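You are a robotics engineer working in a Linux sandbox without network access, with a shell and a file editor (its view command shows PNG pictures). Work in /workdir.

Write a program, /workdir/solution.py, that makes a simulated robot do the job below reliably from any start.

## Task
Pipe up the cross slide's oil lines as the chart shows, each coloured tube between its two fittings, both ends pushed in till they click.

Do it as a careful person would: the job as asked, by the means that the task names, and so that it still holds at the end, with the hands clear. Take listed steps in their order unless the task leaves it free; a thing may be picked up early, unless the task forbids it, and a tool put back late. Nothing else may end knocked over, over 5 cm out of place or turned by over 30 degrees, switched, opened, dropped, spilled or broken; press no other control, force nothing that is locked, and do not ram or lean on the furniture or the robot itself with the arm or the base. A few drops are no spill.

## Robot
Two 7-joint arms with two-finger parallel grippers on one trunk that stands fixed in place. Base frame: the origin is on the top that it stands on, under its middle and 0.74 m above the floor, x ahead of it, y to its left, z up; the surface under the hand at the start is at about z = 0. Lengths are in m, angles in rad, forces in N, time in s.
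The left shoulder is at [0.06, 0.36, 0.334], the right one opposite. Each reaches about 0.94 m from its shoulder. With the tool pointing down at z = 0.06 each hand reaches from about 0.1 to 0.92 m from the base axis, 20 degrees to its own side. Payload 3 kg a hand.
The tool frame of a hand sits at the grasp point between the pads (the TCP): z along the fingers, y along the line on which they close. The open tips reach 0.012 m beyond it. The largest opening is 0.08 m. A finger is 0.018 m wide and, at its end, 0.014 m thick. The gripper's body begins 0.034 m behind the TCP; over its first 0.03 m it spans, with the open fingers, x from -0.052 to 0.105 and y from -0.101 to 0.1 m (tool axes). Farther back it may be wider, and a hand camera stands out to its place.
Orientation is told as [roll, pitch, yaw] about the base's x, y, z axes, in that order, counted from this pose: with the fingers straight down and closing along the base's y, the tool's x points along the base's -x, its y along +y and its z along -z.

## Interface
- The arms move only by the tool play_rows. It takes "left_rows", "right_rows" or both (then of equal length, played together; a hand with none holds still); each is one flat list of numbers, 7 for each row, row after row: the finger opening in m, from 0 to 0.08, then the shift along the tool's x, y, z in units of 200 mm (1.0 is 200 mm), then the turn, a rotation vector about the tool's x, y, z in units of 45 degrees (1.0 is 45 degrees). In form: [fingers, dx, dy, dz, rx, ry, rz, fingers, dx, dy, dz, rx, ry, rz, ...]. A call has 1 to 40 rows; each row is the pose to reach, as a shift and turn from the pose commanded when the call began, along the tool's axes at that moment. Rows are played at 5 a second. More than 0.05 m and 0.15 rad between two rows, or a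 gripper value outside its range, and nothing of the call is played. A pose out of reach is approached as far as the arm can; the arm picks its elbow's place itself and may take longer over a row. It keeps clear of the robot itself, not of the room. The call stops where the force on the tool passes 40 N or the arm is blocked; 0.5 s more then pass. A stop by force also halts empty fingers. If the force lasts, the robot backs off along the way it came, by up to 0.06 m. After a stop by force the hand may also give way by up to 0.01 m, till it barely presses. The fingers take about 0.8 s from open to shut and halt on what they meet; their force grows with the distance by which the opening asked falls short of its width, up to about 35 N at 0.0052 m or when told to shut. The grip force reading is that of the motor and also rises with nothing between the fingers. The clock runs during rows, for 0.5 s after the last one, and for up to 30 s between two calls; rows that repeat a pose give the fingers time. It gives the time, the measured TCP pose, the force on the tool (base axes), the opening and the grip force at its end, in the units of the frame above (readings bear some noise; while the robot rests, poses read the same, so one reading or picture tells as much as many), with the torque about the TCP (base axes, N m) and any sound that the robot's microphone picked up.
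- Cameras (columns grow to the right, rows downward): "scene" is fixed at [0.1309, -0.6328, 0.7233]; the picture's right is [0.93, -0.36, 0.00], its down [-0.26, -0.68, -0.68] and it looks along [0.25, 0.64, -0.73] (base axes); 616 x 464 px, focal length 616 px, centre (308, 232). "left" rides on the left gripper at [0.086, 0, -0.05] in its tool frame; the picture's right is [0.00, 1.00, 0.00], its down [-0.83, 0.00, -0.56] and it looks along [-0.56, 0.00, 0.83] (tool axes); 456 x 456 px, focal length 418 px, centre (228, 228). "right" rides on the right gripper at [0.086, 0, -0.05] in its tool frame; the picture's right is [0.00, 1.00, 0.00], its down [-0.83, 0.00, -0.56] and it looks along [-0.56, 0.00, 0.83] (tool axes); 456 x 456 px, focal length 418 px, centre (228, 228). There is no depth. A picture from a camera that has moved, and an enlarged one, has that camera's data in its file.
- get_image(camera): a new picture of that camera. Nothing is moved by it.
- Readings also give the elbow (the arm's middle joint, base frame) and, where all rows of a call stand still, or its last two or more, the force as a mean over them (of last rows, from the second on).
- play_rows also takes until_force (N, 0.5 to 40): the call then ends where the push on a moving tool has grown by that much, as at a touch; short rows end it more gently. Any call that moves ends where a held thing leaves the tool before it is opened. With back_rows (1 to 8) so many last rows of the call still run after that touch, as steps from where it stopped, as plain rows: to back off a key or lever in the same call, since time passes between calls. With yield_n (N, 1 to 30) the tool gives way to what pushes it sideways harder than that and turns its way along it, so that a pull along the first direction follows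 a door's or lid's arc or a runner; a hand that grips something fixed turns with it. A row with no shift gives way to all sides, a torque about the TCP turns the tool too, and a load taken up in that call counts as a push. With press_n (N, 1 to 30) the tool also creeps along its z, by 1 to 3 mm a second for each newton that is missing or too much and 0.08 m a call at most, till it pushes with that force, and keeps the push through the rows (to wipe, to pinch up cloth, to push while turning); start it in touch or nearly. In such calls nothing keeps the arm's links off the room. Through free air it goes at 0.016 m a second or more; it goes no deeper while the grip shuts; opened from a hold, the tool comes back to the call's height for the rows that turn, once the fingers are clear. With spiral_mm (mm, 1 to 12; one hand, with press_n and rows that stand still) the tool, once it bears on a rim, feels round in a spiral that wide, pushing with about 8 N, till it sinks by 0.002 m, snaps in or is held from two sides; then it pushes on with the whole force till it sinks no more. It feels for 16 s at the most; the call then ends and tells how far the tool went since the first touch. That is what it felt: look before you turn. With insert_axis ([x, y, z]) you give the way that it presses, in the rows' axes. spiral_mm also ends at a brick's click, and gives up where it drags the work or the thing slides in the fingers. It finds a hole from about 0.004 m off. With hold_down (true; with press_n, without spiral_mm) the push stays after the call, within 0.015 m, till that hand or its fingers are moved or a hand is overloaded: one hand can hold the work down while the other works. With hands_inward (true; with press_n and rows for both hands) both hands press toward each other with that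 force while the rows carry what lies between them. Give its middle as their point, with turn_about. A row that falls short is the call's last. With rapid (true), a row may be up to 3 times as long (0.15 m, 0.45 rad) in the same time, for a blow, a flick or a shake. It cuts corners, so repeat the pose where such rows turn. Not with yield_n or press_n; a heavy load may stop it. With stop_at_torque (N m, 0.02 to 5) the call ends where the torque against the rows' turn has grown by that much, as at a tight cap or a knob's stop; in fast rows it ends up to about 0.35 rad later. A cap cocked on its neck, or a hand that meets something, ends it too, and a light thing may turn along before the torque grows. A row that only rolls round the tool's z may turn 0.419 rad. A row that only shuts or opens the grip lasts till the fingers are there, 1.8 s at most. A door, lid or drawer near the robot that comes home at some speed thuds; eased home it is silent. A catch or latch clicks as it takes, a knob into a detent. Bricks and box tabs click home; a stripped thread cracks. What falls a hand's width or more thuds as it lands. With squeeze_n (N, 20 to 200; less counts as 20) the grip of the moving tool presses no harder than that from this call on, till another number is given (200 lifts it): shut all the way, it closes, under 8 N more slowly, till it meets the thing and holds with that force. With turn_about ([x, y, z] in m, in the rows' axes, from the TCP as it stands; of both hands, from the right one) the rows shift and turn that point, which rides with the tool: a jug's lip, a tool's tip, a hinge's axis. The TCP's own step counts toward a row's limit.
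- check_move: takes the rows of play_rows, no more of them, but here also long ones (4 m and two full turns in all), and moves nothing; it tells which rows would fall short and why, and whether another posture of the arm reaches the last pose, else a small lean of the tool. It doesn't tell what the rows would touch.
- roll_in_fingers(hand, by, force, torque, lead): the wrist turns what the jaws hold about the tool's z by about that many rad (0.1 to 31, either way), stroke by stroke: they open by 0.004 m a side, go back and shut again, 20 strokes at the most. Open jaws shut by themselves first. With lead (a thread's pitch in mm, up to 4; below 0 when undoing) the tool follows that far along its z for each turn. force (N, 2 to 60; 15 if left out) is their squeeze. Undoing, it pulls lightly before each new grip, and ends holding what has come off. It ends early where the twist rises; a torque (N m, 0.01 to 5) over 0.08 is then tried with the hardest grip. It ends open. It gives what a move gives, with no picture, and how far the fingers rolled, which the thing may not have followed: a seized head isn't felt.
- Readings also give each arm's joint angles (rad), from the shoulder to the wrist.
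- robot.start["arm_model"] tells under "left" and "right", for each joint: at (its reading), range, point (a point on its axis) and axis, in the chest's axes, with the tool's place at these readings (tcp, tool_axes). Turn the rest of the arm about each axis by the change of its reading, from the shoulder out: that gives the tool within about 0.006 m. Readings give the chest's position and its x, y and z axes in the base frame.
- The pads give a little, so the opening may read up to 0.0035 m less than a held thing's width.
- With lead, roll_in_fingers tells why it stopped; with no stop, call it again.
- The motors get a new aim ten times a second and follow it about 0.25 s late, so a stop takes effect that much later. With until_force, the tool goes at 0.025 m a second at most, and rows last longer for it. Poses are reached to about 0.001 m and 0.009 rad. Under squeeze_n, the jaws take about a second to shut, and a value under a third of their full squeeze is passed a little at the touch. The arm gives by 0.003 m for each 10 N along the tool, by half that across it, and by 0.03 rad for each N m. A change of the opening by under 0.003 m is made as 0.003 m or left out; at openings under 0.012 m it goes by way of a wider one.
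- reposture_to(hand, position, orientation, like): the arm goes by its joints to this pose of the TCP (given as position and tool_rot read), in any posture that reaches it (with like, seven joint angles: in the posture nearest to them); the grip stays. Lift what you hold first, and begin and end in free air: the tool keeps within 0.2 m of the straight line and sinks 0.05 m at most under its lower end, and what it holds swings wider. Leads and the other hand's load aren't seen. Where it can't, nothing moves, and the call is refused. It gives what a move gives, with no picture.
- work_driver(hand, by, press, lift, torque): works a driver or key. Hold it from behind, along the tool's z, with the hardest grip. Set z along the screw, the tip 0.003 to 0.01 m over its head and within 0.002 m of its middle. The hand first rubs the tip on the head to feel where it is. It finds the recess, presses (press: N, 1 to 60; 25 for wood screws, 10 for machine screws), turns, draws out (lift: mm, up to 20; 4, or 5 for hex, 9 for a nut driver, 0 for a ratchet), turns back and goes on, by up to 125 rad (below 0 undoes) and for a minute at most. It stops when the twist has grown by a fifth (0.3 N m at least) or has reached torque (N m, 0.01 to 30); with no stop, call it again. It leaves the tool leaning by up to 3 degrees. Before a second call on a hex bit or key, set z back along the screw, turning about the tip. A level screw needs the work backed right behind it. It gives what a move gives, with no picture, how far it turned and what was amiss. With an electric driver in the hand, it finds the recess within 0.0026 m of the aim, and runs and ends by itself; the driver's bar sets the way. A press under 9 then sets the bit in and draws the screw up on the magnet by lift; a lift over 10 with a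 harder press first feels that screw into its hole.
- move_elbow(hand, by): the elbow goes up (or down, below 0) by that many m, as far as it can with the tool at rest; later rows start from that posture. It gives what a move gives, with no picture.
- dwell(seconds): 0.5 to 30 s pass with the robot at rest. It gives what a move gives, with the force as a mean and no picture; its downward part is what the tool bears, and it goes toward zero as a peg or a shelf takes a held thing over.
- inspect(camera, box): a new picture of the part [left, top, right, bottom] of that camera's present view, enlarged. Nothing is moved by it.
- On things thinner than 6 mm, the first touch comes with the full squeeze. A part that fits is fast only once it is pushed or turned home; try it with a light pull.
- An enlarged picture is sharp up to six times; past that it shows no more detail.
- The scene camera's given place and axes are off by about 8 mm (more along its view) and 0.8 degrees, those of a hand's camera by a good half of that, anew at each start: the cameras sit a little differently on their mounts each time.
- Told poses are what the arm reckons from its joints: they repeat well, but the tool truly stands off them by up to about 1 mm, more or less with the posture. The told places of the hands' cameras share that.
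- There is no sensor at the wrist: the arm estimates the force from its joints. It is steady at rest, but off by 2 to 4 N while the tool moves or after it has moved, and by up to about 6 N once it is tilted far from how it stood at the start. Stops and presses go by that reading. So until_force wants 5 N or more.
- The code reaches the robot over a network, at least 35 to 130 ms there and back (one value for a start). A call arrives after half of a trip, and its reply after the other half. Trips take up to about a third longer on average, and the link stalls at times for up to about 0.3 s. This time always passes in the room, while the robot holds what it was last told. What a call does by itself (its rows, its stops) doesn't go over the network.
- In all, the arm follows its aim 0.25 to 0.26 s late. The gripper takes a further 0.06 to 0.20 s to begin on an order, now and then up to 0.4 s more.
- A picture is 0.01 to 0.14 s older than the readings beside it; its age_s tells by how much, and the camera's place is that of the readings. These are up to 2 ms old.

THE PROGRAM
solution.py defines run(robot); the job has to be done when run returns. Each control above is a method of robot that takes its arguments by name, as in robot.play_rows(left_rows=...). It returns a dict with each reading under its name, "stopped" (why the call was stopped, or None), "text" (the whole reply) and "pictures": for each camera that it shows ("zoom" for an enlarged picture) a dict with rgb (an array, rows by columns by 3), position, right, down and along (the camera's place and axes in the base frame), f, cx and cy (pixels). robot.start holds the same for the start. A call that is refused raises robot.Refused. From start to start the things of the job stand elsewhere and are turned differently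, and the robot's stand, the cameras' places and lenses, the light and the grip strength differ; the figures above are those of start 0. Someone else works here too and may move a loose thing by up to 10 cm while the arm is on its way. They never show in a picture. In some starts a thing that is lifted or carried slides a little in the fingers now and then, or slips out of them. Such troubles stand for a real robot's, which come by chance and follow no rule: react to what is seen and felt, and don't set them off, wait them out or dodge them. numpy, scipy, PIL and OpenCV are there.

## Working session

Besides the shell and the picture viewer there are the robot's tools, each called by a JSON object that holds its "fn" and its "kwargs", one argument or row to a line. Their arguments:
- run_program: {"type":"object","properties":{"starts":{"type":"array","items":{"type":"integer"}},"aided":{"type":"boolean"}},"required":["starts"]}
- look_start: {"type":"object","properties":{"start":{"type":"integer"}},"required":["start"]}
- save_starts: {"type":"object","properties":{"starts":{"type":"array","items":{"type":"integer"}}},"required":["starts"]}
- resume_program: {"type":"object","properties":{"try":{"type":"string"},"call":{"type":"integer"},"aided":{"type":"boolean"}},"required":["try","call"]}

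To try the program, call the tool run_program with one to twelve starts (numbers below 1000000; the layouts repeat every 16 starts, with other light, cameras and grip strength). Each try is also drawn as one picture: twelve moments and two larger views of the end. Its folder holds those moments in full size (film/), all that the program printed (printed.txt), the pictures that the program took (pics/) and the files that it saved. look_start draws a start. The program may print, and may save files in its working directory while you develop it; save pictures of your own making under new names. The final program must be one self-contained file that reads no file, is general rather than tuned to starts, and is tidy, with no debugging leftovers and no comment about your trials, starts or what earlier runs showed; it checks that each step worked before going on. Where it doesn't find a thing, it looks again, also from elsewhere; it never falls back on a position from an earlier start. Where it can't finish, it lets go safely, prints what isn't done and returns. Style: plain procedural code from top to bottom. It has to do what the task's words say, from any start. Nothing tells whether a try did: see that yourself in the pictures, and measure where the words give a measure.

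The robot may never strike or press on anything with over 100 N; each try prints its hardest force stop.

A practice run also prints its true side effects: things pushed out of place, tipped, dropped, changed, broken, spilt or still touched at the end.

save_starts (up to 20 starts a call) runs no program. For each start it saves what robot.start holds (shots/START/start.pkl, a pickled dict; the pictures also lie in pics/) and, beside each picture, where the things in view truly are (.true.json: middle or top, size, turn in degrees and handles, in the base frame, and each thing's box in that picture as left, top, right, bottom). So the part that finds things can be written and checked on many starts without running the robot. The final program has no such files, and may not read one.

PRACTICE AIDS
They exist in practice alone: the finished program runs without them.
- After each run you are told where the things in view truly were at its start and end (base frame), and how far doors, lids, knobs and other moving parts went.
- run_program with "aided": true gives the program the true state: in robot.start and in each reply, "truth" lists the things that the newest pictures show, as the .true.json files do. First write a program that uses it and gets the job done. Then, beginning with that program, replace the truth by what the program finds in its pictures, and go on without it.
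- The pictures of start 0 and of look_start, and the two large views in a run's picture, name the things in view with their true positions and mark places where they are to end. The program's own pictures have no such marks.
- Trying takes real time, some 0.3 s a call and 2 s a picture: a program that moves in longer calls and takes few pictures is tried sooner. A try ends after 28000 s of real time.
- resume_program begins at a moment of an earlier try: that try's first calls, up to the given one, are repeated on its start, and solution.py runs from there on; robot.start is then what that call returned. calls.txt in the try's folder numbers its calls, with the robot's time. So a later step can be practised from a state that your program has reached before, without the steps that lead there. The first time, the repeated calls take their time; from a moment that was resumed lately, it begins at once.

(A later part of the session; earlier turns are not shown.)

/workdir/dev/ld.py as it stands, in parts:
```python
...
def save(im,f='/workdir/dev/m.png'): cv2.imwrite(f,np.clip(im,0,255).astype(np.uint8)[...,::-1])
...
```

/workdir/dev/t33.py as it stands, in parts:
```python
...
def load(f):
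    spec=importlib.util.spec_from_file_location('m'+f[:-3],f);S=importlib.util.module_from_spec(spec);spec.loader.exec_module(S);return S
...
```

View /workdir/dev/m.png

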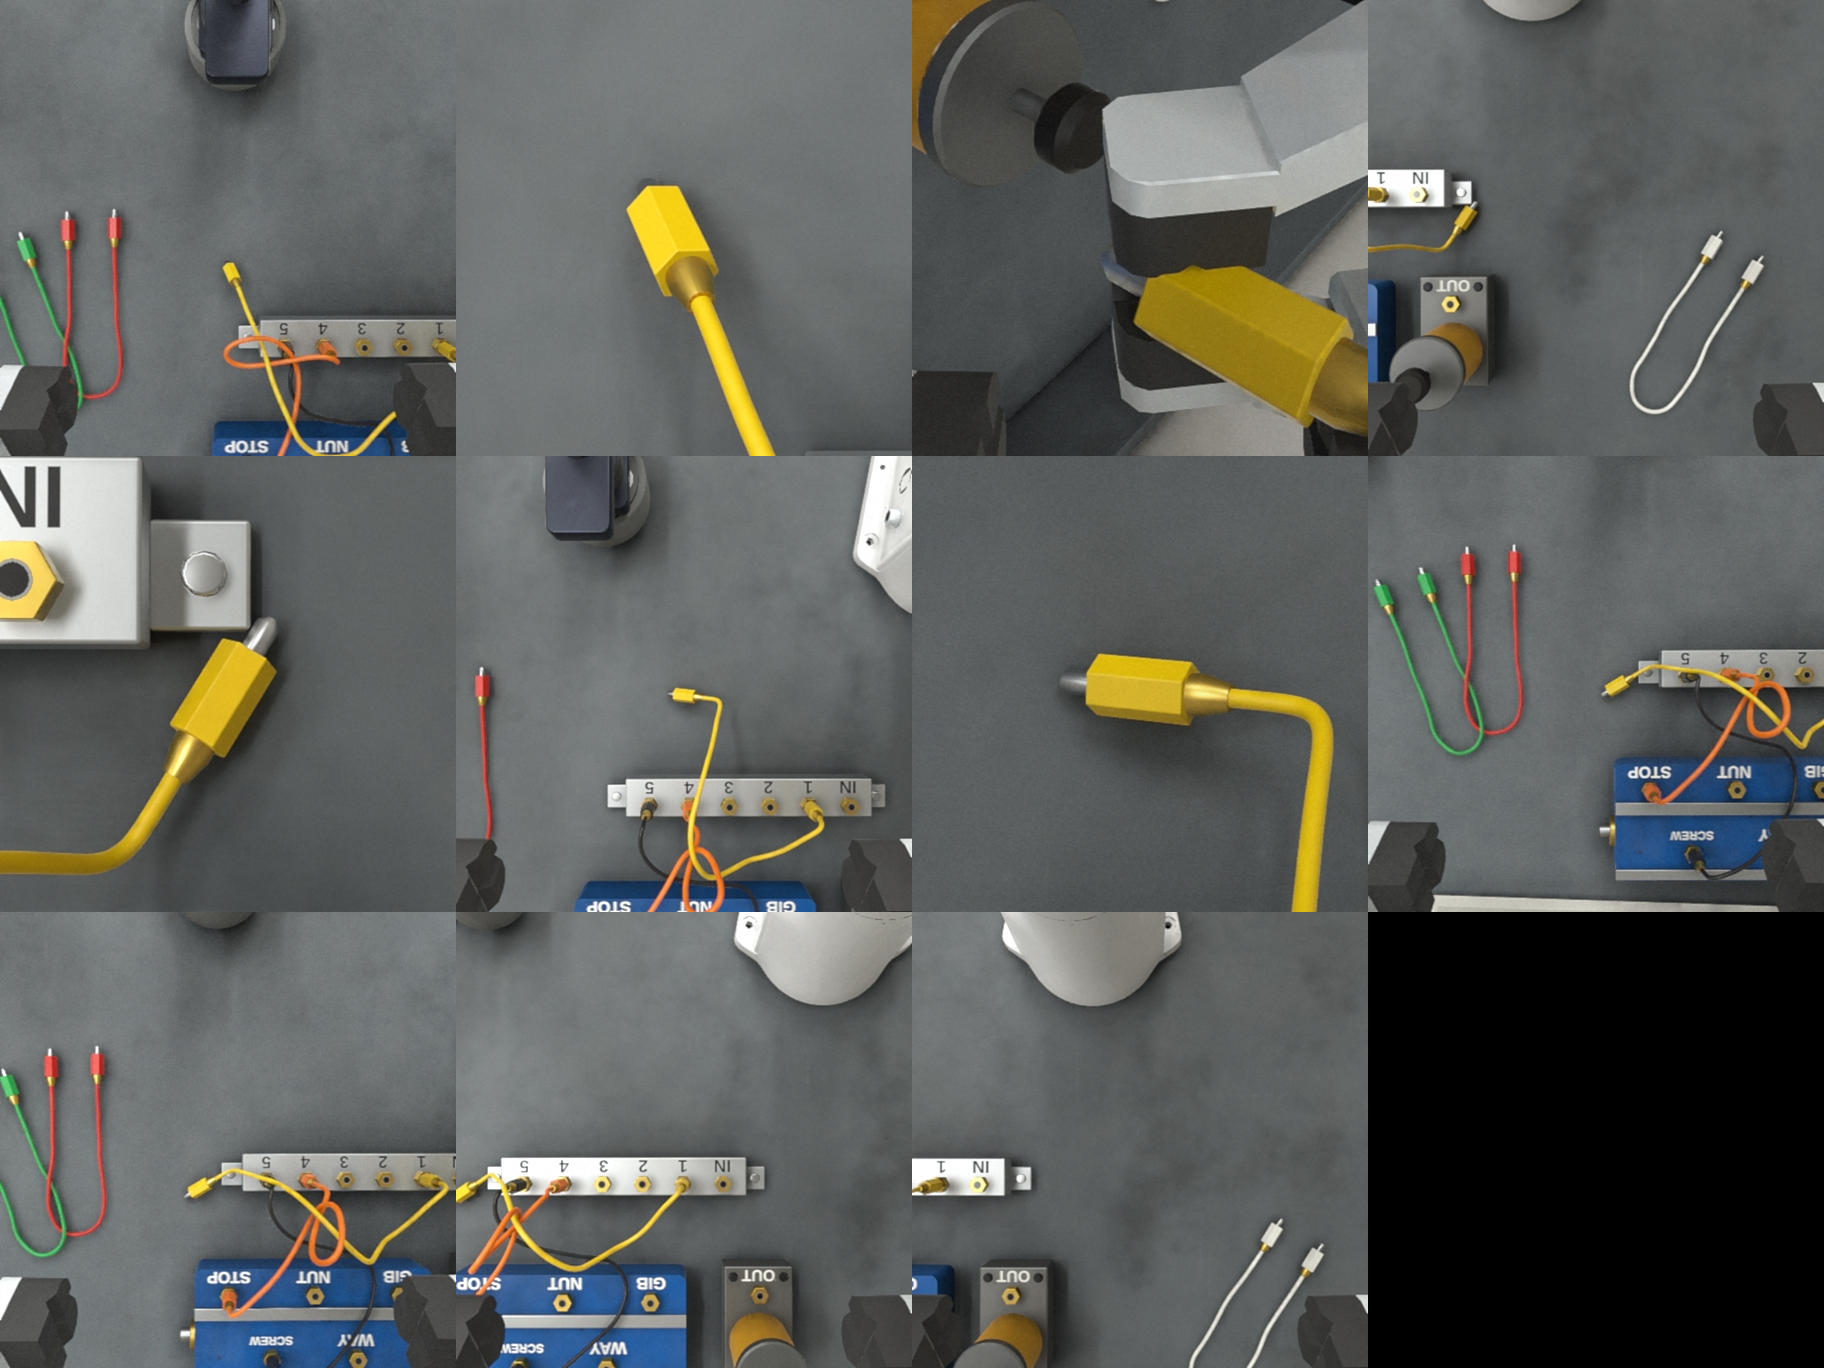

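```bash
cd /workdir/dev; python3 strip.py; cp final.py /workdir/solution.py; grep -c -i -E 'DBG|pickle|truth' /workdir/solution.py
```

```text
unused ['run', '_']
undefined set()
1295 lines; 0 over 120; 0 over 130; max 120
0
```

{"fn": "run_program", "kwargs": {
  "starts": [121,122,124,125,127,128,129,130,131,132,133,142],
  "aided": false
}}

```text
start 121: the program ran to its end; ended at 1378 s after 620 calls; force stops 0; side effects: none; picture: runs/049_start121/film.png
truly, at the start (base frame, m): red oil tube middle [0.325, -0.285, 0.003]; red tube end middle [0.22, -0.258, 0.006], turned -91.0 degrees; red tube end middle [0.219, -0.308, 0.006], turned -91.0 degrees; yellow oil tube middle [0.464, 0.252, 0.003]; yellow tube end middle [0.38, 0.321, 0.006], turned -116.0 degrees; yellow tube end middle [0.357, 0.276, 0.006], turned -116.0 degrees; green oil tube middle [0.437, -0.318, 0.003]; green tube end middle [0.33, -0.341, 0.006], turned -71.0 degrees; green tube end middle [0.35, -0.385, 0.006], turned -65.0 degrees; white oil tube middle [0.45, 0.469, 0.003]; white tube end middle [0.34, 0.47, 0.006], turned -77.0 degrees; white tube end middle [0.352, 0.421, 0.006], turned -77.0 degrees; orange oil tube middle [0.309, 0.315, 0.003]; orange tube end middle [0.214, 0.291, 0.006], turned -80.0 degrees; orange tube end middle [0.223, 0.241, 0.006], turned -80.0 degrees; black oil tube middle [0.415, -0.193, 0.003]
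truly, at the end (base frame, m): red oil tube middle [0.298, 0.184, 0.057]; red tube end middle [0.269, 0.15, 0.044], turned 78.0 degrees; red tube end middle [0.377, 0.185, 0.05], turned 40.0 degrees; yellow oil tube middle [0.347, 0.02, 0.08]; yellow tube end middle [0.444, 0.037, 0.058], turned -150.0 degrees; yellow tube end middle [0.27, 0.11, 0.044], turned -123.0 degrees; green oil tube middle [0.335, 0.121, 0.064]; green tube end middle [0.381, 0.079, 0.058], turned -88.0 degrees; green tube end middle [0.269, 0.07, 0.044], turned -57.0 degrees; white oil tube middle [0.355, 0.056, 0.068]; white tube end middle [0.269, 0.03, 0.044], turned -123.0 degrees; white tube end middle [0.381, -0.005, 0.058], turned 0.0 degrees; orange oil tube middle [0.355, -0.009, 0.063]; orange tube end middle [0.269, -0.01, 0.044], turned -123.0 degrees; orange tube end middle [0.381, -0.089, 0.058], turned 91.0 degrees; black oil tube middle [0.343, -0.07, 0.103]
All six lines are piped up.

start 122: the program ran to its end; ended at 1151 s after 513 calls; force stops 0; side effects: none; picture: runs/049_start122/film.png
truly, at the start (base frame, m): red oil tube middle [0.462, -0.258, 0.003]; red tube end middle [0.353, -0.249, 0.006], turned -81.0 degrees; red tube end middle [0.361, -0.298, 0.006], turned -81.0 degrees; yellow oil tube middle [0.427, 0.253, 0.003]; yellow tube end middle [0.367, 0.217, 0.006], turned -98.0 degrees; yellow tube end middle [0.361, 0.168, 0.006], turned -98.0 degrees; green oil tube middle [0.416, -0.326, 0.003]; white oil tube middle [0.354, 0.413, 0.003]; white tube end middle [0.245, 0.416, 0.006], turned -79.0 degrees; white tube end middle [0.255, 0.367, 0.006], turned -79.0 degrees; orange oil tube middle [0.481, 0.389, 0.003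]; orange tube end middle [0.377, 0.423, 0.006], turned -95.0 degrees; orange tube end middle [0.373, 0.373, 0.006], turned -95.0 degrees; black oil tube middle [0.409, -0.146, 0.003]; black tube end middle [0.295, -0.138, 0.006], turned -61.0 degrees; black tube end middle [0.319, -0.182, 0.006], turned -61.0 degrees
truly, at the end (base frame, m): red oil tube middle [0.344, 0.185, 0.051]; red tube end middle [0.427, 0.185, 0.05], turned -19.0 degrees; red tube end middle [0.319, 0.149, 0.044], turned -152.0 degrees; yellow oil tube middle [0.381, 0.044, 0.064]; yellow tube end middle [0.32, 0.11, 0.044], turned -124.0 degrees; yellow tube end middle [0.494, 0.037, 0.058], turned 0.0 degrees; green oil tube middle [0.401, 0.073, 0.067]; green tube end middle [0.431, 0.079, 0.058], turned 60.0 degrees; green tube end middle [0.319, 0.07, 0.044], turned -57.0 degrees; white oil tube middle [0.403, 0.063, 0.072]; white tube end middle [0.319, 0.03, 0.044], turned -2.0 degrees; white tube end middle [0.431, -0.005, 0.058], turned 91.0 degrees; orange oil tube middle [0.351, -0.105, 0.081]; orange tube end middle [0.431, -0.089, 0.058], turned 150.0 degrees; orange tube end middle [0.319, -0.01, 0.044], turned -123.0 degrees; black oil tube middle [0.419, -0.009, 0.094]
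All six lines are piped up.

start 124: the program ran to its end; ended at 1285 s after 582 calls; force stops 0; side effects: none; picture: runs/049_start124/film.png
truly, at the start (base frame, m): red oil tube middle [0.437, -0.232, 0.003]; red tube end middle [0.358, -0.156, 0.006], turned -120.0 degrees; red tube end middle [0.333, -0.2, 0.006], turned -120.0 degrees; yellow oil tube middle [0.386, 0.393, 0.003]; yellow tube end middle [0.277, 0.361, 0.006], turned -63.0 degrees; yellow tube end middle [0.31, 0.322, 0.006], turned -66.0 degrees; green oil tube middle [0.301, -0.257, 0.003]; green tube end middle [0.192, -0.269, 0.006], turned -68.0 degrees; green tube end middle [0.211, -0.315, 0.006], turned -68.0 degrees; white oil tube middle [0.294, 0.51, 0.003]; white tube end middle [0.18, 0.516, 0.006], turned -123.0 degrees; orange oil tube middle [0.4, 0.436, 0.004]; orange tube end middle [0.302, 0.48, 0.006], turned -102.0 degrees; orange tube end middle [0.292, 0.445, 0.006], turned -104.0 degrees; black oil tube middle [0.469, -0.084, 0.003]; black tube end middle [0.368, -0.043, 0.006], turned -99.0 degrees
truly, at the end (base frame, m): red oil tube middle [0.342, 0.28, 0.052]; red tube end middle [0.427, 0.285, 0.05], turned -19.0 degrees; red tube end middle [0.319, 0.249, 0.044], turned -124.0 degrees; yellow oil tube middle [0.423, 0.217, 0.085]; yellow tube end middle [0.319, 0.21, 0.044], turned -123.0 degrees; yellow tube end middle [0.494, 0.137, 0.058], turned 31.0 degrees; green oil tube middle [0.334, 0.183, 0.128]; green tube end middle [0.431, 0.179, 0.058], turned 120.0 degrees; green tube end middle [0.319, 0.17, 0.044], turned 15.0 degrees; white oil tube middle [0.332, 0.078, 0.077]; white tube end middle [0.431, 0.095, 0.058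], turned 87.0 degrees; white tube end middle [0.319, 0.13, 0.044], turned 47.0 degrees; orange oil tube middle [0.414, 0.094, 0.075]; orange tube end middle [0.319, 0.09, 0.044], turned -123.0 degrees; orange tube end middle [0.431, 0.011, 0.058], turned 0.0 degrees; black oil tube middle [0.416, 0.017, 0.064]
All six lines are piped up.

start 125: the program ran to its end; ended at 1908 s after 821 calls; force stops 3, the hardest at 40 N; side effects: none; picture: runs/049_start125/film.png
truly, at the start (base frame, m): red oil tube middle [0.458, -0.256, 0.004]; red tube end middle [0.35, -0.232, 0.006], turned -91.0 degrees; red tube end middle [0.355, -0.285, 0.006], turned -87.0 degrees; yellow oil tube middle [0.298, 0.284, 0.003]; yellow tube end middle [0.189, 0.288, 0.006], turned -79.0 degrees; yellow tube end middle [0.199, 0.239, 0.006], turned -79.0 degrees; green oil tube middle [0.407, -0.32, 0.003]; green tube end middle [0.304, -0.356, 0.006], turned -58.0 degrees; green tube end middle [0.331, -0.398, 0.006], turned -58.0 degrees; white oil tube middle [0.456, 0.497, 0.003]; white tube end middle [0.348, 0.491, 0.006], turned -74.0 degrees; white tube end middle [0.362, 0.443, 0.006], turned -74.0 degrees; orange oil tube middle [0.307, 0.372, 0.003]; orange tube end middle [0.207, 0.415, 0.006], turned -100.0 degrees; orange tube end middle [0.198, 0.366, 0.006], turned -100.0 degrees; black oil tube middle [0.24, -0.146, 0.003]
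truly, at the end (base frame, m): red oil tube middle [0.293, 0.178, 0.052]; red tube end middle [0.377, 0.185, 0.05], turned 161.0 degrees; red tube end middle [0.268, 0.15, 0.044], turned -120.0 degrees; yellow oil tube middle [0.362, 0.04, 0.069]; yellow tube end middle [0.269, 0.11, 0.044], turned -123.0 degrees; yellow tube end middle [0.444, 0.037, 0.058], turned -179.0 degrees; green oil tube middle [0.338, 0.101, 0.063]; green tube end middle [0.381, 0.079, 0.058], turned 25.0 degrees; green tube end middle [0.269, 0.069, 0.044], turned 123.0 degrees; white oil tube middle [0.305, -0.049, 0.094]; white tube end middle [0.381, -0.005, 0.058], turned 120.0 degrees; white tube end middle [0.269, 0.03, 0.044], turned -123.0 degrees; orange oil tube middle [0.365, -0.004, 0.085]; orange tube end middle [0.269, -0.01, 0.044], turned -122.0 degrees; orange tube end middle [0.381, -0.089, 0.058], turned -1.0 degrees; black oil tube middle [0.376, -0.091, 0.065]
All six lines are piped up.

start 127: the program ran to its end; ended at 1165 s after 522 calls; force stops 0; side effects: none; picture: runs/049_start127/film.png
truly, at the start (base frame, m): red oil tube middle [0.305, -0.152, 0.004]; red tube end middle [0.198, -0.128, 0.006], turned -90.0 degrees; red tube end middle [0.201, -0.178, 0.006], turned -88.0 degrees; yellow oil tube middle [0.474, 0.363, 0.003]; yellow tube end middle [0.386, 0.426, 0.006], turned -115.0 degrees; yellow tube end middle [0.365, 0.381, 0.006], turned -115.0 degrees; green oil tube middle [0.327, -0.208, 0.004]; green tube end middle [0.221, -0.222, 0.006], turned -70.0 degrees; green tube end middle [0.233, -0.268, 0.006], turned -68.0 degrees; white oil tube middle [0.477, 0.515, 0.003]; white tube end middle [0.4,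 0.592, 0.006], turned -122.0 degrees; white tube end middle [0.374, 0.549, 0.006], turned -122.0 degrees; orange oil tube middle [0.335, 0.317, 0.006]; orange tube end middle [0.252, 0.383, 0.006], turned -118.0 degrees; orange tube end middle [0.229, 0.338, 0.006], turned -118.0 degrees; black oil tube middle [0.465, -0.068, 0.003]
truly, at the end (base frame, m): red oil tube middle [0.405, 0.259, 0.094]; red tube end middle [0.427, 0.285, 0.05], turned -19.0 degrees; red tube end middle [0.319, 0.249, 0.045], turned -60.0 degrees; yellow oil tube middle [0.424, 0.216, 0.082]; yellow tube end middle [0.319, 0.21, 0.044], turned -123.0 degrees; yellow tube end middle [0.494, 0.137, 0.058], turned -1.0 degrees; green oil tube middle [0.364, 0.23, 0.088]; green tube end middle [0.319, 0.17, 0.044], turned -164.0 degrees; green tube end middle [0.431, 0.18, 0.058], turned 154.0 degrees; white oil tube middle [0.399, 0.167, 0.094]; white tube end middle [0.319, 0.13, 0.044], turned -123.0 degrees; white tube end middle [0.431, 0.095, 0.058], turned 61.0 degrees; orange oil tube middle [0.383, 0.036, 0.052]; orange tube end middle [0.319, 0.09, 0.044], turned -123.0 degrees; orange tube end middle [0.431, 0.011, 0.058], turned 0.0 degrees; black oil tube middle [0.415, 0.099, 0.071]
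All six lines are piped up.

start 128: the program ran to its end; ended at 1279 s after 551 calls; force stops 0; side effects: none; picture: runs/049_start128/film.png
truly, at the start (base frame, m): red oil tube middle [0.247, -0.193, 0.005]; red tube end middle [0.163, -0.126, 0.006], turned -120.0 degrees; red tube end middle [0.139, -0.17, 0.006], turned -120.0 degrees; yellow oil tube middle [0.295, 0.268, 0.006]; yellow tube end middle [0.227, 0.252, 0.009], turned -110.0 degrees; yellow tube end middle [0.192, 0.226, 0.006], turned -122.0 degrees; green oil tube middle [0.353, -0.232, 0.003]; green tube end middle [0.244, -0.24, 0.006], turned -72.0 degrees; green tube end middle [0.259, -0.288, 0.006], turned -72.0 degrees; white oil tube middle [0.368, 0.597, 0.003]; white tube end middle [0.262, 0.57, 0.006], turned -63.0 degrees; white tube end middle [0.285, 0.526, 0.006], turned -63.0 degrees; orange oil tube middle [0.295, 0.324, 0.003]; orange tube end middle [0.196, 0.371, 0.006], turned -102.0 degrees; orange tube end middle [0.186, 0.322, 0.006], turned -102.0 degrees; black oil tube middle [0.25, -0.069, 0.003]
truly, at the end (base frame, m): red oil tube middle [0.321, 0.16, 0.055]; red tube end middle [0.377, 0.235, 0.05], turned -160.0 degrees; red tube end middle [0.269, 0.2, 0.044], turned -155.0 degrees; yellow oil tube middle [0.332, 0.092, 0.053]; yellow tube end middle [0.444, 0.087, 0.058], turned 1.0 degrees; yellow tube end middle [0.269, 0.16, 0.044], turned -157.0 degrees; green oil tube middle [0.36, 0.146, 0.062]; green tube end middle [0.269, 0.12, 0.044], turned -123.0 degrees; green tube end middle [0.381, 0.128, 0.058], turned -86.0 degrees; white oil tube middle [0.351, 0.117, 0.089]; white tube end middle [0.269, 0.08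, 0.044], turned -123.0 degrees; white tube end middle [0.381, 0.045, 0.058], turned 0.0 degrees; orange oil tube middle [0.305, -0.054, 0.082]; orange tube end middle [0.269, 0.04, 0.044], turned 57.0 degrees; orange tube end middle [0.381, -0.039, 0.058], turned -60.0 degrees; black oil tube middle [0.355, -0.056, 0.073]
All six lines are piped up.

start 129: the program ran to its end; ended at 1269 s after 563 calls; force stops 0; side effects: none; picture: runs/049_start129/film.png
truly, at the start (base frame, m): red oil tube middle [0.299, -0.317, 0.003]; red tube end middle [0.229, -0.233, 0.006], turned -127.0 degrees; red tube end middle [0.199, -0.272, 0.006], turned -127.0 degrees; yellow oil tube middle [0.398, 0.352, 0.004]; yellow tube end middle [0.306, 0.29, 0.006], turned -46.0 degrees; yellow tube end middle [0.347, 0.256, 0.006], turned -43.0 degrees; green oil tube middle [0.508, -0.331, 0.003]; green tube end middle [0.405, -0.368, 0.006], turned -57.0 degrees; green tube end middle [0.432, -0.41, 0.006], turned -57.0 degrees; white oil tube middle [0.284, 0.483, 0.003]; white tube end middle [0.175, 0.475, 0.006], turned -73.0 degrees; white tube end middle [0.19, 0.427, 0.006], turned -73.0 degrees; orange oil tube middle [0.431, 0.377, 0.004]; orange tube end middle [0.323, 0.4, 0.006], turned -89.0 degrees; orange tube end middle [0.325, 0.351, 0.006], turned -87.0 degrees; black oil tube middle [0.312, -0.125, 0.003]
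truly, at the end (base frame, m): red oil tube middle [0.333, 0.161, 0.058]; red tube end middle [0.427, 0.185, 0.05], turned 64.0 degrees; red tube end middle [0.319, 0.15, 0.044], turned -121.0 degrees; yellow oil tube middle [0.39, 0.025, 0.093]; yellow tube end middle [0.494, 0.037, 0.058], turned 179.0 degrees; yellow tube end middle [0.319, 0.11, 0.044], turned -123.0 degrees; green oil tube middle [0.387, 0.018, 0.102]; green tube end middle [0.431, 0.079, 0.058], turned 180.0 degrees; green tube end middle [0.319, 0.07, 0.044], turned -57.0 degrees; white oil tube middle [0.404, 0.055, 0.067]; white tube end middle [0.319, 0.03, 0.044], turned -122.0 degrees; white tube end middle [0.431, -0.005, 0.058], turned 1.0 degrees; orange oil tube middle [0.413, -0.014, 0.069]; orange tube end middle [0.319, -0.01, 0.044], turned -123.0 degrees; orange tube end middle [0.431, -0.089, 0.058], turned 0.0 degrees; black oil tube middle [0.399, -0.095, 0.064]
All six lines are piped up.

start 130: the program ran to its end; ended at 1186 s after 529 calls; force stops 0; side effects: none; picture: runs/049_start130/film.png
truly, at the start (base frame, m): red oil tube middle [0.344, -0.187, 0.003]; red tube end middle [0.238, -0.162, 0.006], turned -90.0 degrees; red tube end middle [0.238, -0.212, 0.006], turned -90.0 degrees; yellow oil tube middle [0.306, 0.335, 0.006]; yellow tube end middle [0.201, 0.309, 0.006], turned 99.0 degrees; yellow tube end middle [0.238, 0.263, 0.007], turned 144.0 degrees; green oil tube middle [0.399, -0.34, 0.003]; green tube end middle [0.317, -0.269, 0.006], turned -118.0 degrees; green tube end middle [0.294, -0.313, 0.006], turned -118.0 degrees; white oil tube middle [0.29, 0.421, 0.003]; white tube end middle [0.188, 0.456,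 0.006], turned -122.0 degrees; orange oil tube middle [0.392, 0.479, 0.003]; orange tube end middle [0.294, 0.528, 0.006], turned -104.0 degrees; orange tube end middle [0.282, 0.479, 0.006], turned -104.0 degrees; black oil tube middle [0.453, -0.089, 0.003]; black tube end middle [0.355, -0.06, 0.006], turned -104.0 degrees
truly, at the end (base frame, m): red oil tube middle [0.352, 0.265, 0.053]; red tube end middle [0.427, 0.285, 0.05], turned -17.0 degrees; red tube end middle [0.318, 0.249, 0.045], turned -121.0 degrees; yellow oil tube middle [0.414, 0.206, 0.121]; yellow tube end middle [0.319, 0.21, 0.044], turned -62.0 degrees; yellow tube end middle [0.494, 0.137, 0.058], turned 60.0 degrees; green oil tube middle [0.381, 0.232, 0.081]; green tube end middle [0.319, 0.17, 0.044], turned -123.0 degrees; green tube end middle [0.431, 0.179, 0.058], turned 47.0 degrees; white oil tube middle [0.402, 0.159, 0.07]; white tube end middle [0.319, 0.13, 0.044], turned -123.0 degrees; white tube end middle [0.431, 0.095, 0.058], turned 86.0 degrees; orange oil tube middle [0.414, 0.085, 0.081]; orange tube end middle [0.319, 0.09, 0.044], turned -122.0 degrees; orange tube end middle [0.431, 0.011, 0.058], turned 93.0 degrees; black oil tube middle [0.414, 0.098, 0.066]
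All six lines are piped up.

start 131: the program ran to its end; ended at 1260 s after 632 calls; force stops 0; side effects: none; picture: runs/049_start131/film.png
truly, at the start (base frame, m): red oil tube middle [0.348, -0.144, 0.007]; red tube end middle [0.243, -0.152, 0.006], turned -73.0 degrees; red tube end middle [0.258, -0.2, 0.006], turned -73.0 degrees; yellow oil tube middle [0.319, 0.293, 0.003]; yellow tube end middle [0.212, 0.317, 0.006], turned -89.0 degrees; yellow tube end middle [0.213, 0.267, 0.006], turned -89.0 degrees; green oil tube middle [0.363, -0.409, 0.003]; green tube end middle [0.258, -0.378, 0.006], turned -94.0 degrees; green tube end middle [0.255, -0.428, 0.006], turned -94.0 degrees; white oil tube middle [0.495, 0.466, 0.003]; white tube end middle [0.387, 0.486, 0.006], turned -88.0 degrees; white tube end middle [0.389, 0.436, 0.006], turned -88.0 degrees; orange oil tube middle [0.537, 0.401, 0.003]; orange tube end middle [0.429, 0.387, 0.006], turned -70.0 degrees; orange tube end middle [0.446, 0.34, 0.006], turned -70.0 degrees; black oil tube middle [0.437, -0.219, 0.003]
truly, at the end (base frame, m): red oil tube middle [0.344, 0.185, 0.048]; red tube end middle [0.426, 0.185, 0.05], turned -20.0 degrees; red tube end middle [0.319, 0.15, 0.044], turned -120.0 degrees; yellow oil tube middle [0.426, 0.11, 0.069]; yellow tube end middle [0.319, 0.11, 0.044], turned 144.0 degrees; yellow tube end middle [0.494, 0.037, 0.059], turned -60.0 degrees; green oil tube middle [0.4, 0.097, 0.064]; green tube end middle [0.431, 0.079, 0.058], turned 1.0 degrees; green tube end middle [0.319, 0.07, 0.044], turned -58.0 degrees; white oil tube middle [0.402, 0.06, 0.069]; white tube end middle [0.319, 0.03, 0.044],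 turned -122.0 degrees; white tube end middle [0.431, -0.005, 0.058], turned 60.0 degrees; orange oil tube middle [0.413, -0.009, 0.079]; orange tube end middle [0.319, -0.01, 0.044], turned -123.0 degrees; orange tube end middle [0.431, -0.089, 0.058], turned 82.0 degrees; black oil tube middle [0.411, -0.006, 0.069]
All six lines are piped up.

start 132: the program ran to its end; ended at 1449 s after 648 calls; force stops 1, the hardest at 40 N; side effects: none; picture: runs/049_start132/film.png
truly, at the start (base frame, m): red oil tube middle [0.31, -0.266, 0.003]; red tube end middle [0.205, -0.293, 0.006], turned -62.0 degrees; red tube end middle [0.228, -0.337, 0.006], turned -62.0 degrees; yellow oil tube middle [0.301, 0.218, 0.003]; yellow tube end middle [0.2, 0.258, 0.006], turned -98.0 degrees; green oil tube middle [0.385, -0.398, 0.003]; green tube end middle [0.283, -0.437, 0.006], turned -56.0 degrees; green tube end middle [0.31, -0.478, 0.006], turned -56.0 degrees; white oil tube middle [0.482, 0.353, 0.003]; white tube end middle [0.374, 0.366, 0.006], turned -84.0 degrees; white tube end middle [0.378, 0.316, 0.006], turned -84.0 degrees; orange oil tube middle [0.285, 0.349, 0.003]; black oil tube middle [0.378, -0.191, 0.003]; black tube end middle [0.267, -0.167, 0.006], turned -71.0 degrees; black tube end middle [0.283, -0.215, 0.006], turned -71.0 degrees; oil line chart middle [0.598, -0.161, 0.133], turned -88.0 degrees
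truly, at the end (base frame, m): red oil tube middle [0.294, 0.137, 0.05]; red tube end middle [0.377, 0.135, 0.05], turned -19.0 degrees; red tube end middle [0.269, 0.101, 0.044], turned -139.0 degrees; yellow oil tube middle [0.351, -0.022, 0.067]; yellow tube end middle [0.444, -0.013, 0.058], turned -179.0 degrees; yellow tube end middle [0.27, 0.06, 0.044], turned -81.0 degrees; green oil tube middle [0.341, -0.033, 0.086]; green tube end middle [0.381, 0.029, 0.058], turned -180.0 degrees; green tube end middle [0.269, 0.02, 0.044], turned -57.0 degrees; white oil tube middle [0.322, -0.094, 0.053]; white tube end middle [0.381, -0.055, 0.058], turned 122.0 degrees; white tube end middle [0.269, -0.02, 0.044], turned -123.0 degrees; orange oil tube middle [0.326, -0.136, 0.067]; orange tube end middle [0.381, -0.139, 0.058], turned 0.0 degrees; orange tube end middle [0.269, -0.06, 0.044], turned 57.0 degrees; black oil tube middle [0.36, -0.132, 0.06]
All six lines are piped up.

start 133: the program ran to its end; ended at 1195 s after 529 calls; force stops 0; side effects: none; picture: runs/049_start133/film.png
truly, at the start (base frame, m): red oil tube middle [0.307, -0.16, 0.003]; yellow oil tube middle [0.327, 0.222, 0.003]; yellow tube end middle [0.226, 0.238, 0.006], turned -98.0 degrees; yellow tube end middle [0.219, 0.188, 0.006], turned -98.0 degrees; green oil tube middle [0.297, -0.234, 0.003]; white oil tube middle [0.495, 0.454, 0.003]; white tube end middle [0.399, 0.505, 0.006], turned -105.0 degrees; white tube end middle [0.386, 0.457, 0.006], turned -105.0 degrees; orange oil tube middle [0.372, 0.359, 0.003]; orange tube end middle [0.295, 0.437, 0.006], turned -122.0 degrees; orange tube end middle [0.269, 0.394, 0.006], turned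 -122.0 degrees; black oil tube middle [0.426, -0.141, 0.003]; black tube end middle [0.314, -0.119, 0.006], turned -68.0 degrees; black tube end middle [0.333, -0.165, 0.006], turned -68.0 degrees; oil line chart middle [0.636, 0.028, 0.133], turned -89.0 degrees
truly, at the end (base frame, m): red oil tube middle [0.345, 0.176, 0.053]; red tube end middle [0.319, 0.149, 0.044], turned 93.0 degrees; red tube end middle [0.427, 0.185, 0.05], turned -20.0 degrees; yellow oil tube middle [0.4, 0.03, 0.08]; yellow tube end middle [0.494, 0.037, 0.058], turned 179.0 degrees; yellow tube end middle [0.319, 0.11, 0.044], turned -57.0 degrees; green oil tube middle [0.378, 0.007, 0.084]; green tube end middle [0.431, 0.079, 0.058], turned 120.0 degrees; green tube end middle [0.319, 0.07, 0.044], turned -123.0 degrees; white oil tube middle [0.403, 0.065, 0.08]; white tube end middle [0.319, 0.03, 0.044], turned -123.0 degrees; white tube end middle [0.431, -0.005, 0.058], turned 1.0 degrees; orange oil tube middle [0.37, -0.067, 0.057]; orange tube end middle [0.319, -0.01, 0.044], turned 146.0 degrees; orange tube end middle [0.431, -0.089, 0.058], turned 120.0 degrees; black oil tube middle [0.423, -0.008, 0.071]
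All six lines are piped up.

start 142: the program ran to its end; ended at 1731 s after 810 calls; force stops 0; side effects: none; picture: runs/049_start142/film.png
truly, at the start (base frame, m): red oil tube middle [0.518, -0.14, 0.003]; red tube end middle [0.427, -0.08, 0.006], turned -110.0 degrees; red tube end middle [0.41, -0.127, 0.006], turned -110.0 degrees; yellow oil tube middle [0.365, 0.397, 0.003]; yellow tube end middle [0.255, 0.421, 0.006], turned -88.0 degrees; yellow tube end middle [0.263, 0.369, 0.006], turned -96.0 degrees; green oil tube middle [0.305, -0.276, 0.003]; green tube end middle [0.199, -0.252, 0.006], turned -89.0 degrees; green tube end middle [0.199, -0.302, 0.006], turned -89.0 degrees; white oil tube middle [0.483, 0.606, 0.003]; white tube end middle [0.377, 0.58, 0.006], turned -63.0 degrees; white tube end middle [0.4, 0.535, 0.006], turned -63.0 degrees; orange oil tube middle [0.439, 0.4, 0.004]; orange tube end middle [0.336, 0.443, 0.007], turned -108.0 degrees; orange tube end middle [0.332, 0.393, 0.006], turned -99.0 degrees; black oil tube middle [0.37, -0.06, 0.003]
truly, at the end (base frame, m): red oil tube middle [0.397, 0.295, 0.105]; red tube end middle [0.427, 0.285, 0.05], turned 40.0 degrees; red tube end middle [0.318, 0.25, 0.045], turned -2.0 degrees; yellow oil tube middle [0.427, 0.211, 0.076]; yellow tube end middle [0.494, 0.137, 0.058], turned 118.0 degrees; yellow tube end middle [0.319, 0.209, 0.044], turned 59.0 degrees; green oil tube middle [0.39, 0.227, 0.074]; green tube end middle [0.319, 0.17, 0.044], turned -147.0 degrees; green tube end middle [0.431, 0.179, 0.058], turned -60.0 degrees; white oil tube middle [0.399, 0.168, 0.096]; white tube end middle [0.319, 0.13, 0.044], turned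 -123.0 degrees; white tube end middle [0.431, 0.095, 0.058], turned 0.0 degrees; orange oil tube middle [0.352, -0.005, 0.077]; orange tube end middle [0.431, 0.011, 0.058], turned 84.0 degrees; orange tube end middle [0.319, 0.09, 0.044], turned -123.0 degrees; black oil tube middle [0.416, 0.008, 0.058]
All six lines are piped up.
```

```bash
cd /workdir/dev; cat > blk.py <<'E'
import sys,glob,json,re,numpy as np
from PIL import Image, ImageDraw
runs=sorted(glob.glob(f'/workdir/runs/{sys.argv[1]}_*'))
S=230; im=Image.new('RGB',(8*S,((len(runs)+1)//2)*S))
RIG={0:(.269,.10),1:(.319,.05),2:(.319,.15),3:(.319,.05),4:(.269,0),5:(.319,.05),6:(.319,.05),7:(.319,.10),8:(.319,.05),9:(.269,.05),10:(.319,.05),11:(.319,.05),12:(.319,.15),13:(.269,.05),14:(.319,.15),15:(.319,.15)}
for k,r in enumerate(runs):
    s=int(r.split('start')[-1]); x,y=RIG[s%16]
    z=sorted(glob.glob(r+'/pics/*_zoom.json'),key=lambda f:int(f.split('/')[-1].split('_')[0]))[-48:]
    for j,(name,top) in enumerate((('5',(x,y-.10,.044)),('SCREW',(x+.175,y-.097,.058)))):
        for i,v in enumerate((1,2)):
            best=None
            for f in z[12*v:12*v+12]:
                c=json.load(open(f)); d=np.array(top)-c['position']
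                p=np.array([c['cx']+c['f']*d@c['right']/(d@c['along']),c['cy']+c['f']*d@c['down']/(d@c['along'])])
                e=np.linalg.norm(p-228)
                if best is None or e<best[0]: best=(e,f)
            p=Image.open(best[1][:-4]+'png').convert('RGB').resize((S,S))
            p=p.point(lambda v:int(255*(v/255)**0.7))
            ImageDraw.Draw(p).text((3,3),f'{s} {name}',fill='cyan')
            im.paste(p,(((k%2)*4+2*j+i)*S,(k//2)*S))
im.save('m.png')
E
python3 blk.py 049
```

```text
(no output)
```

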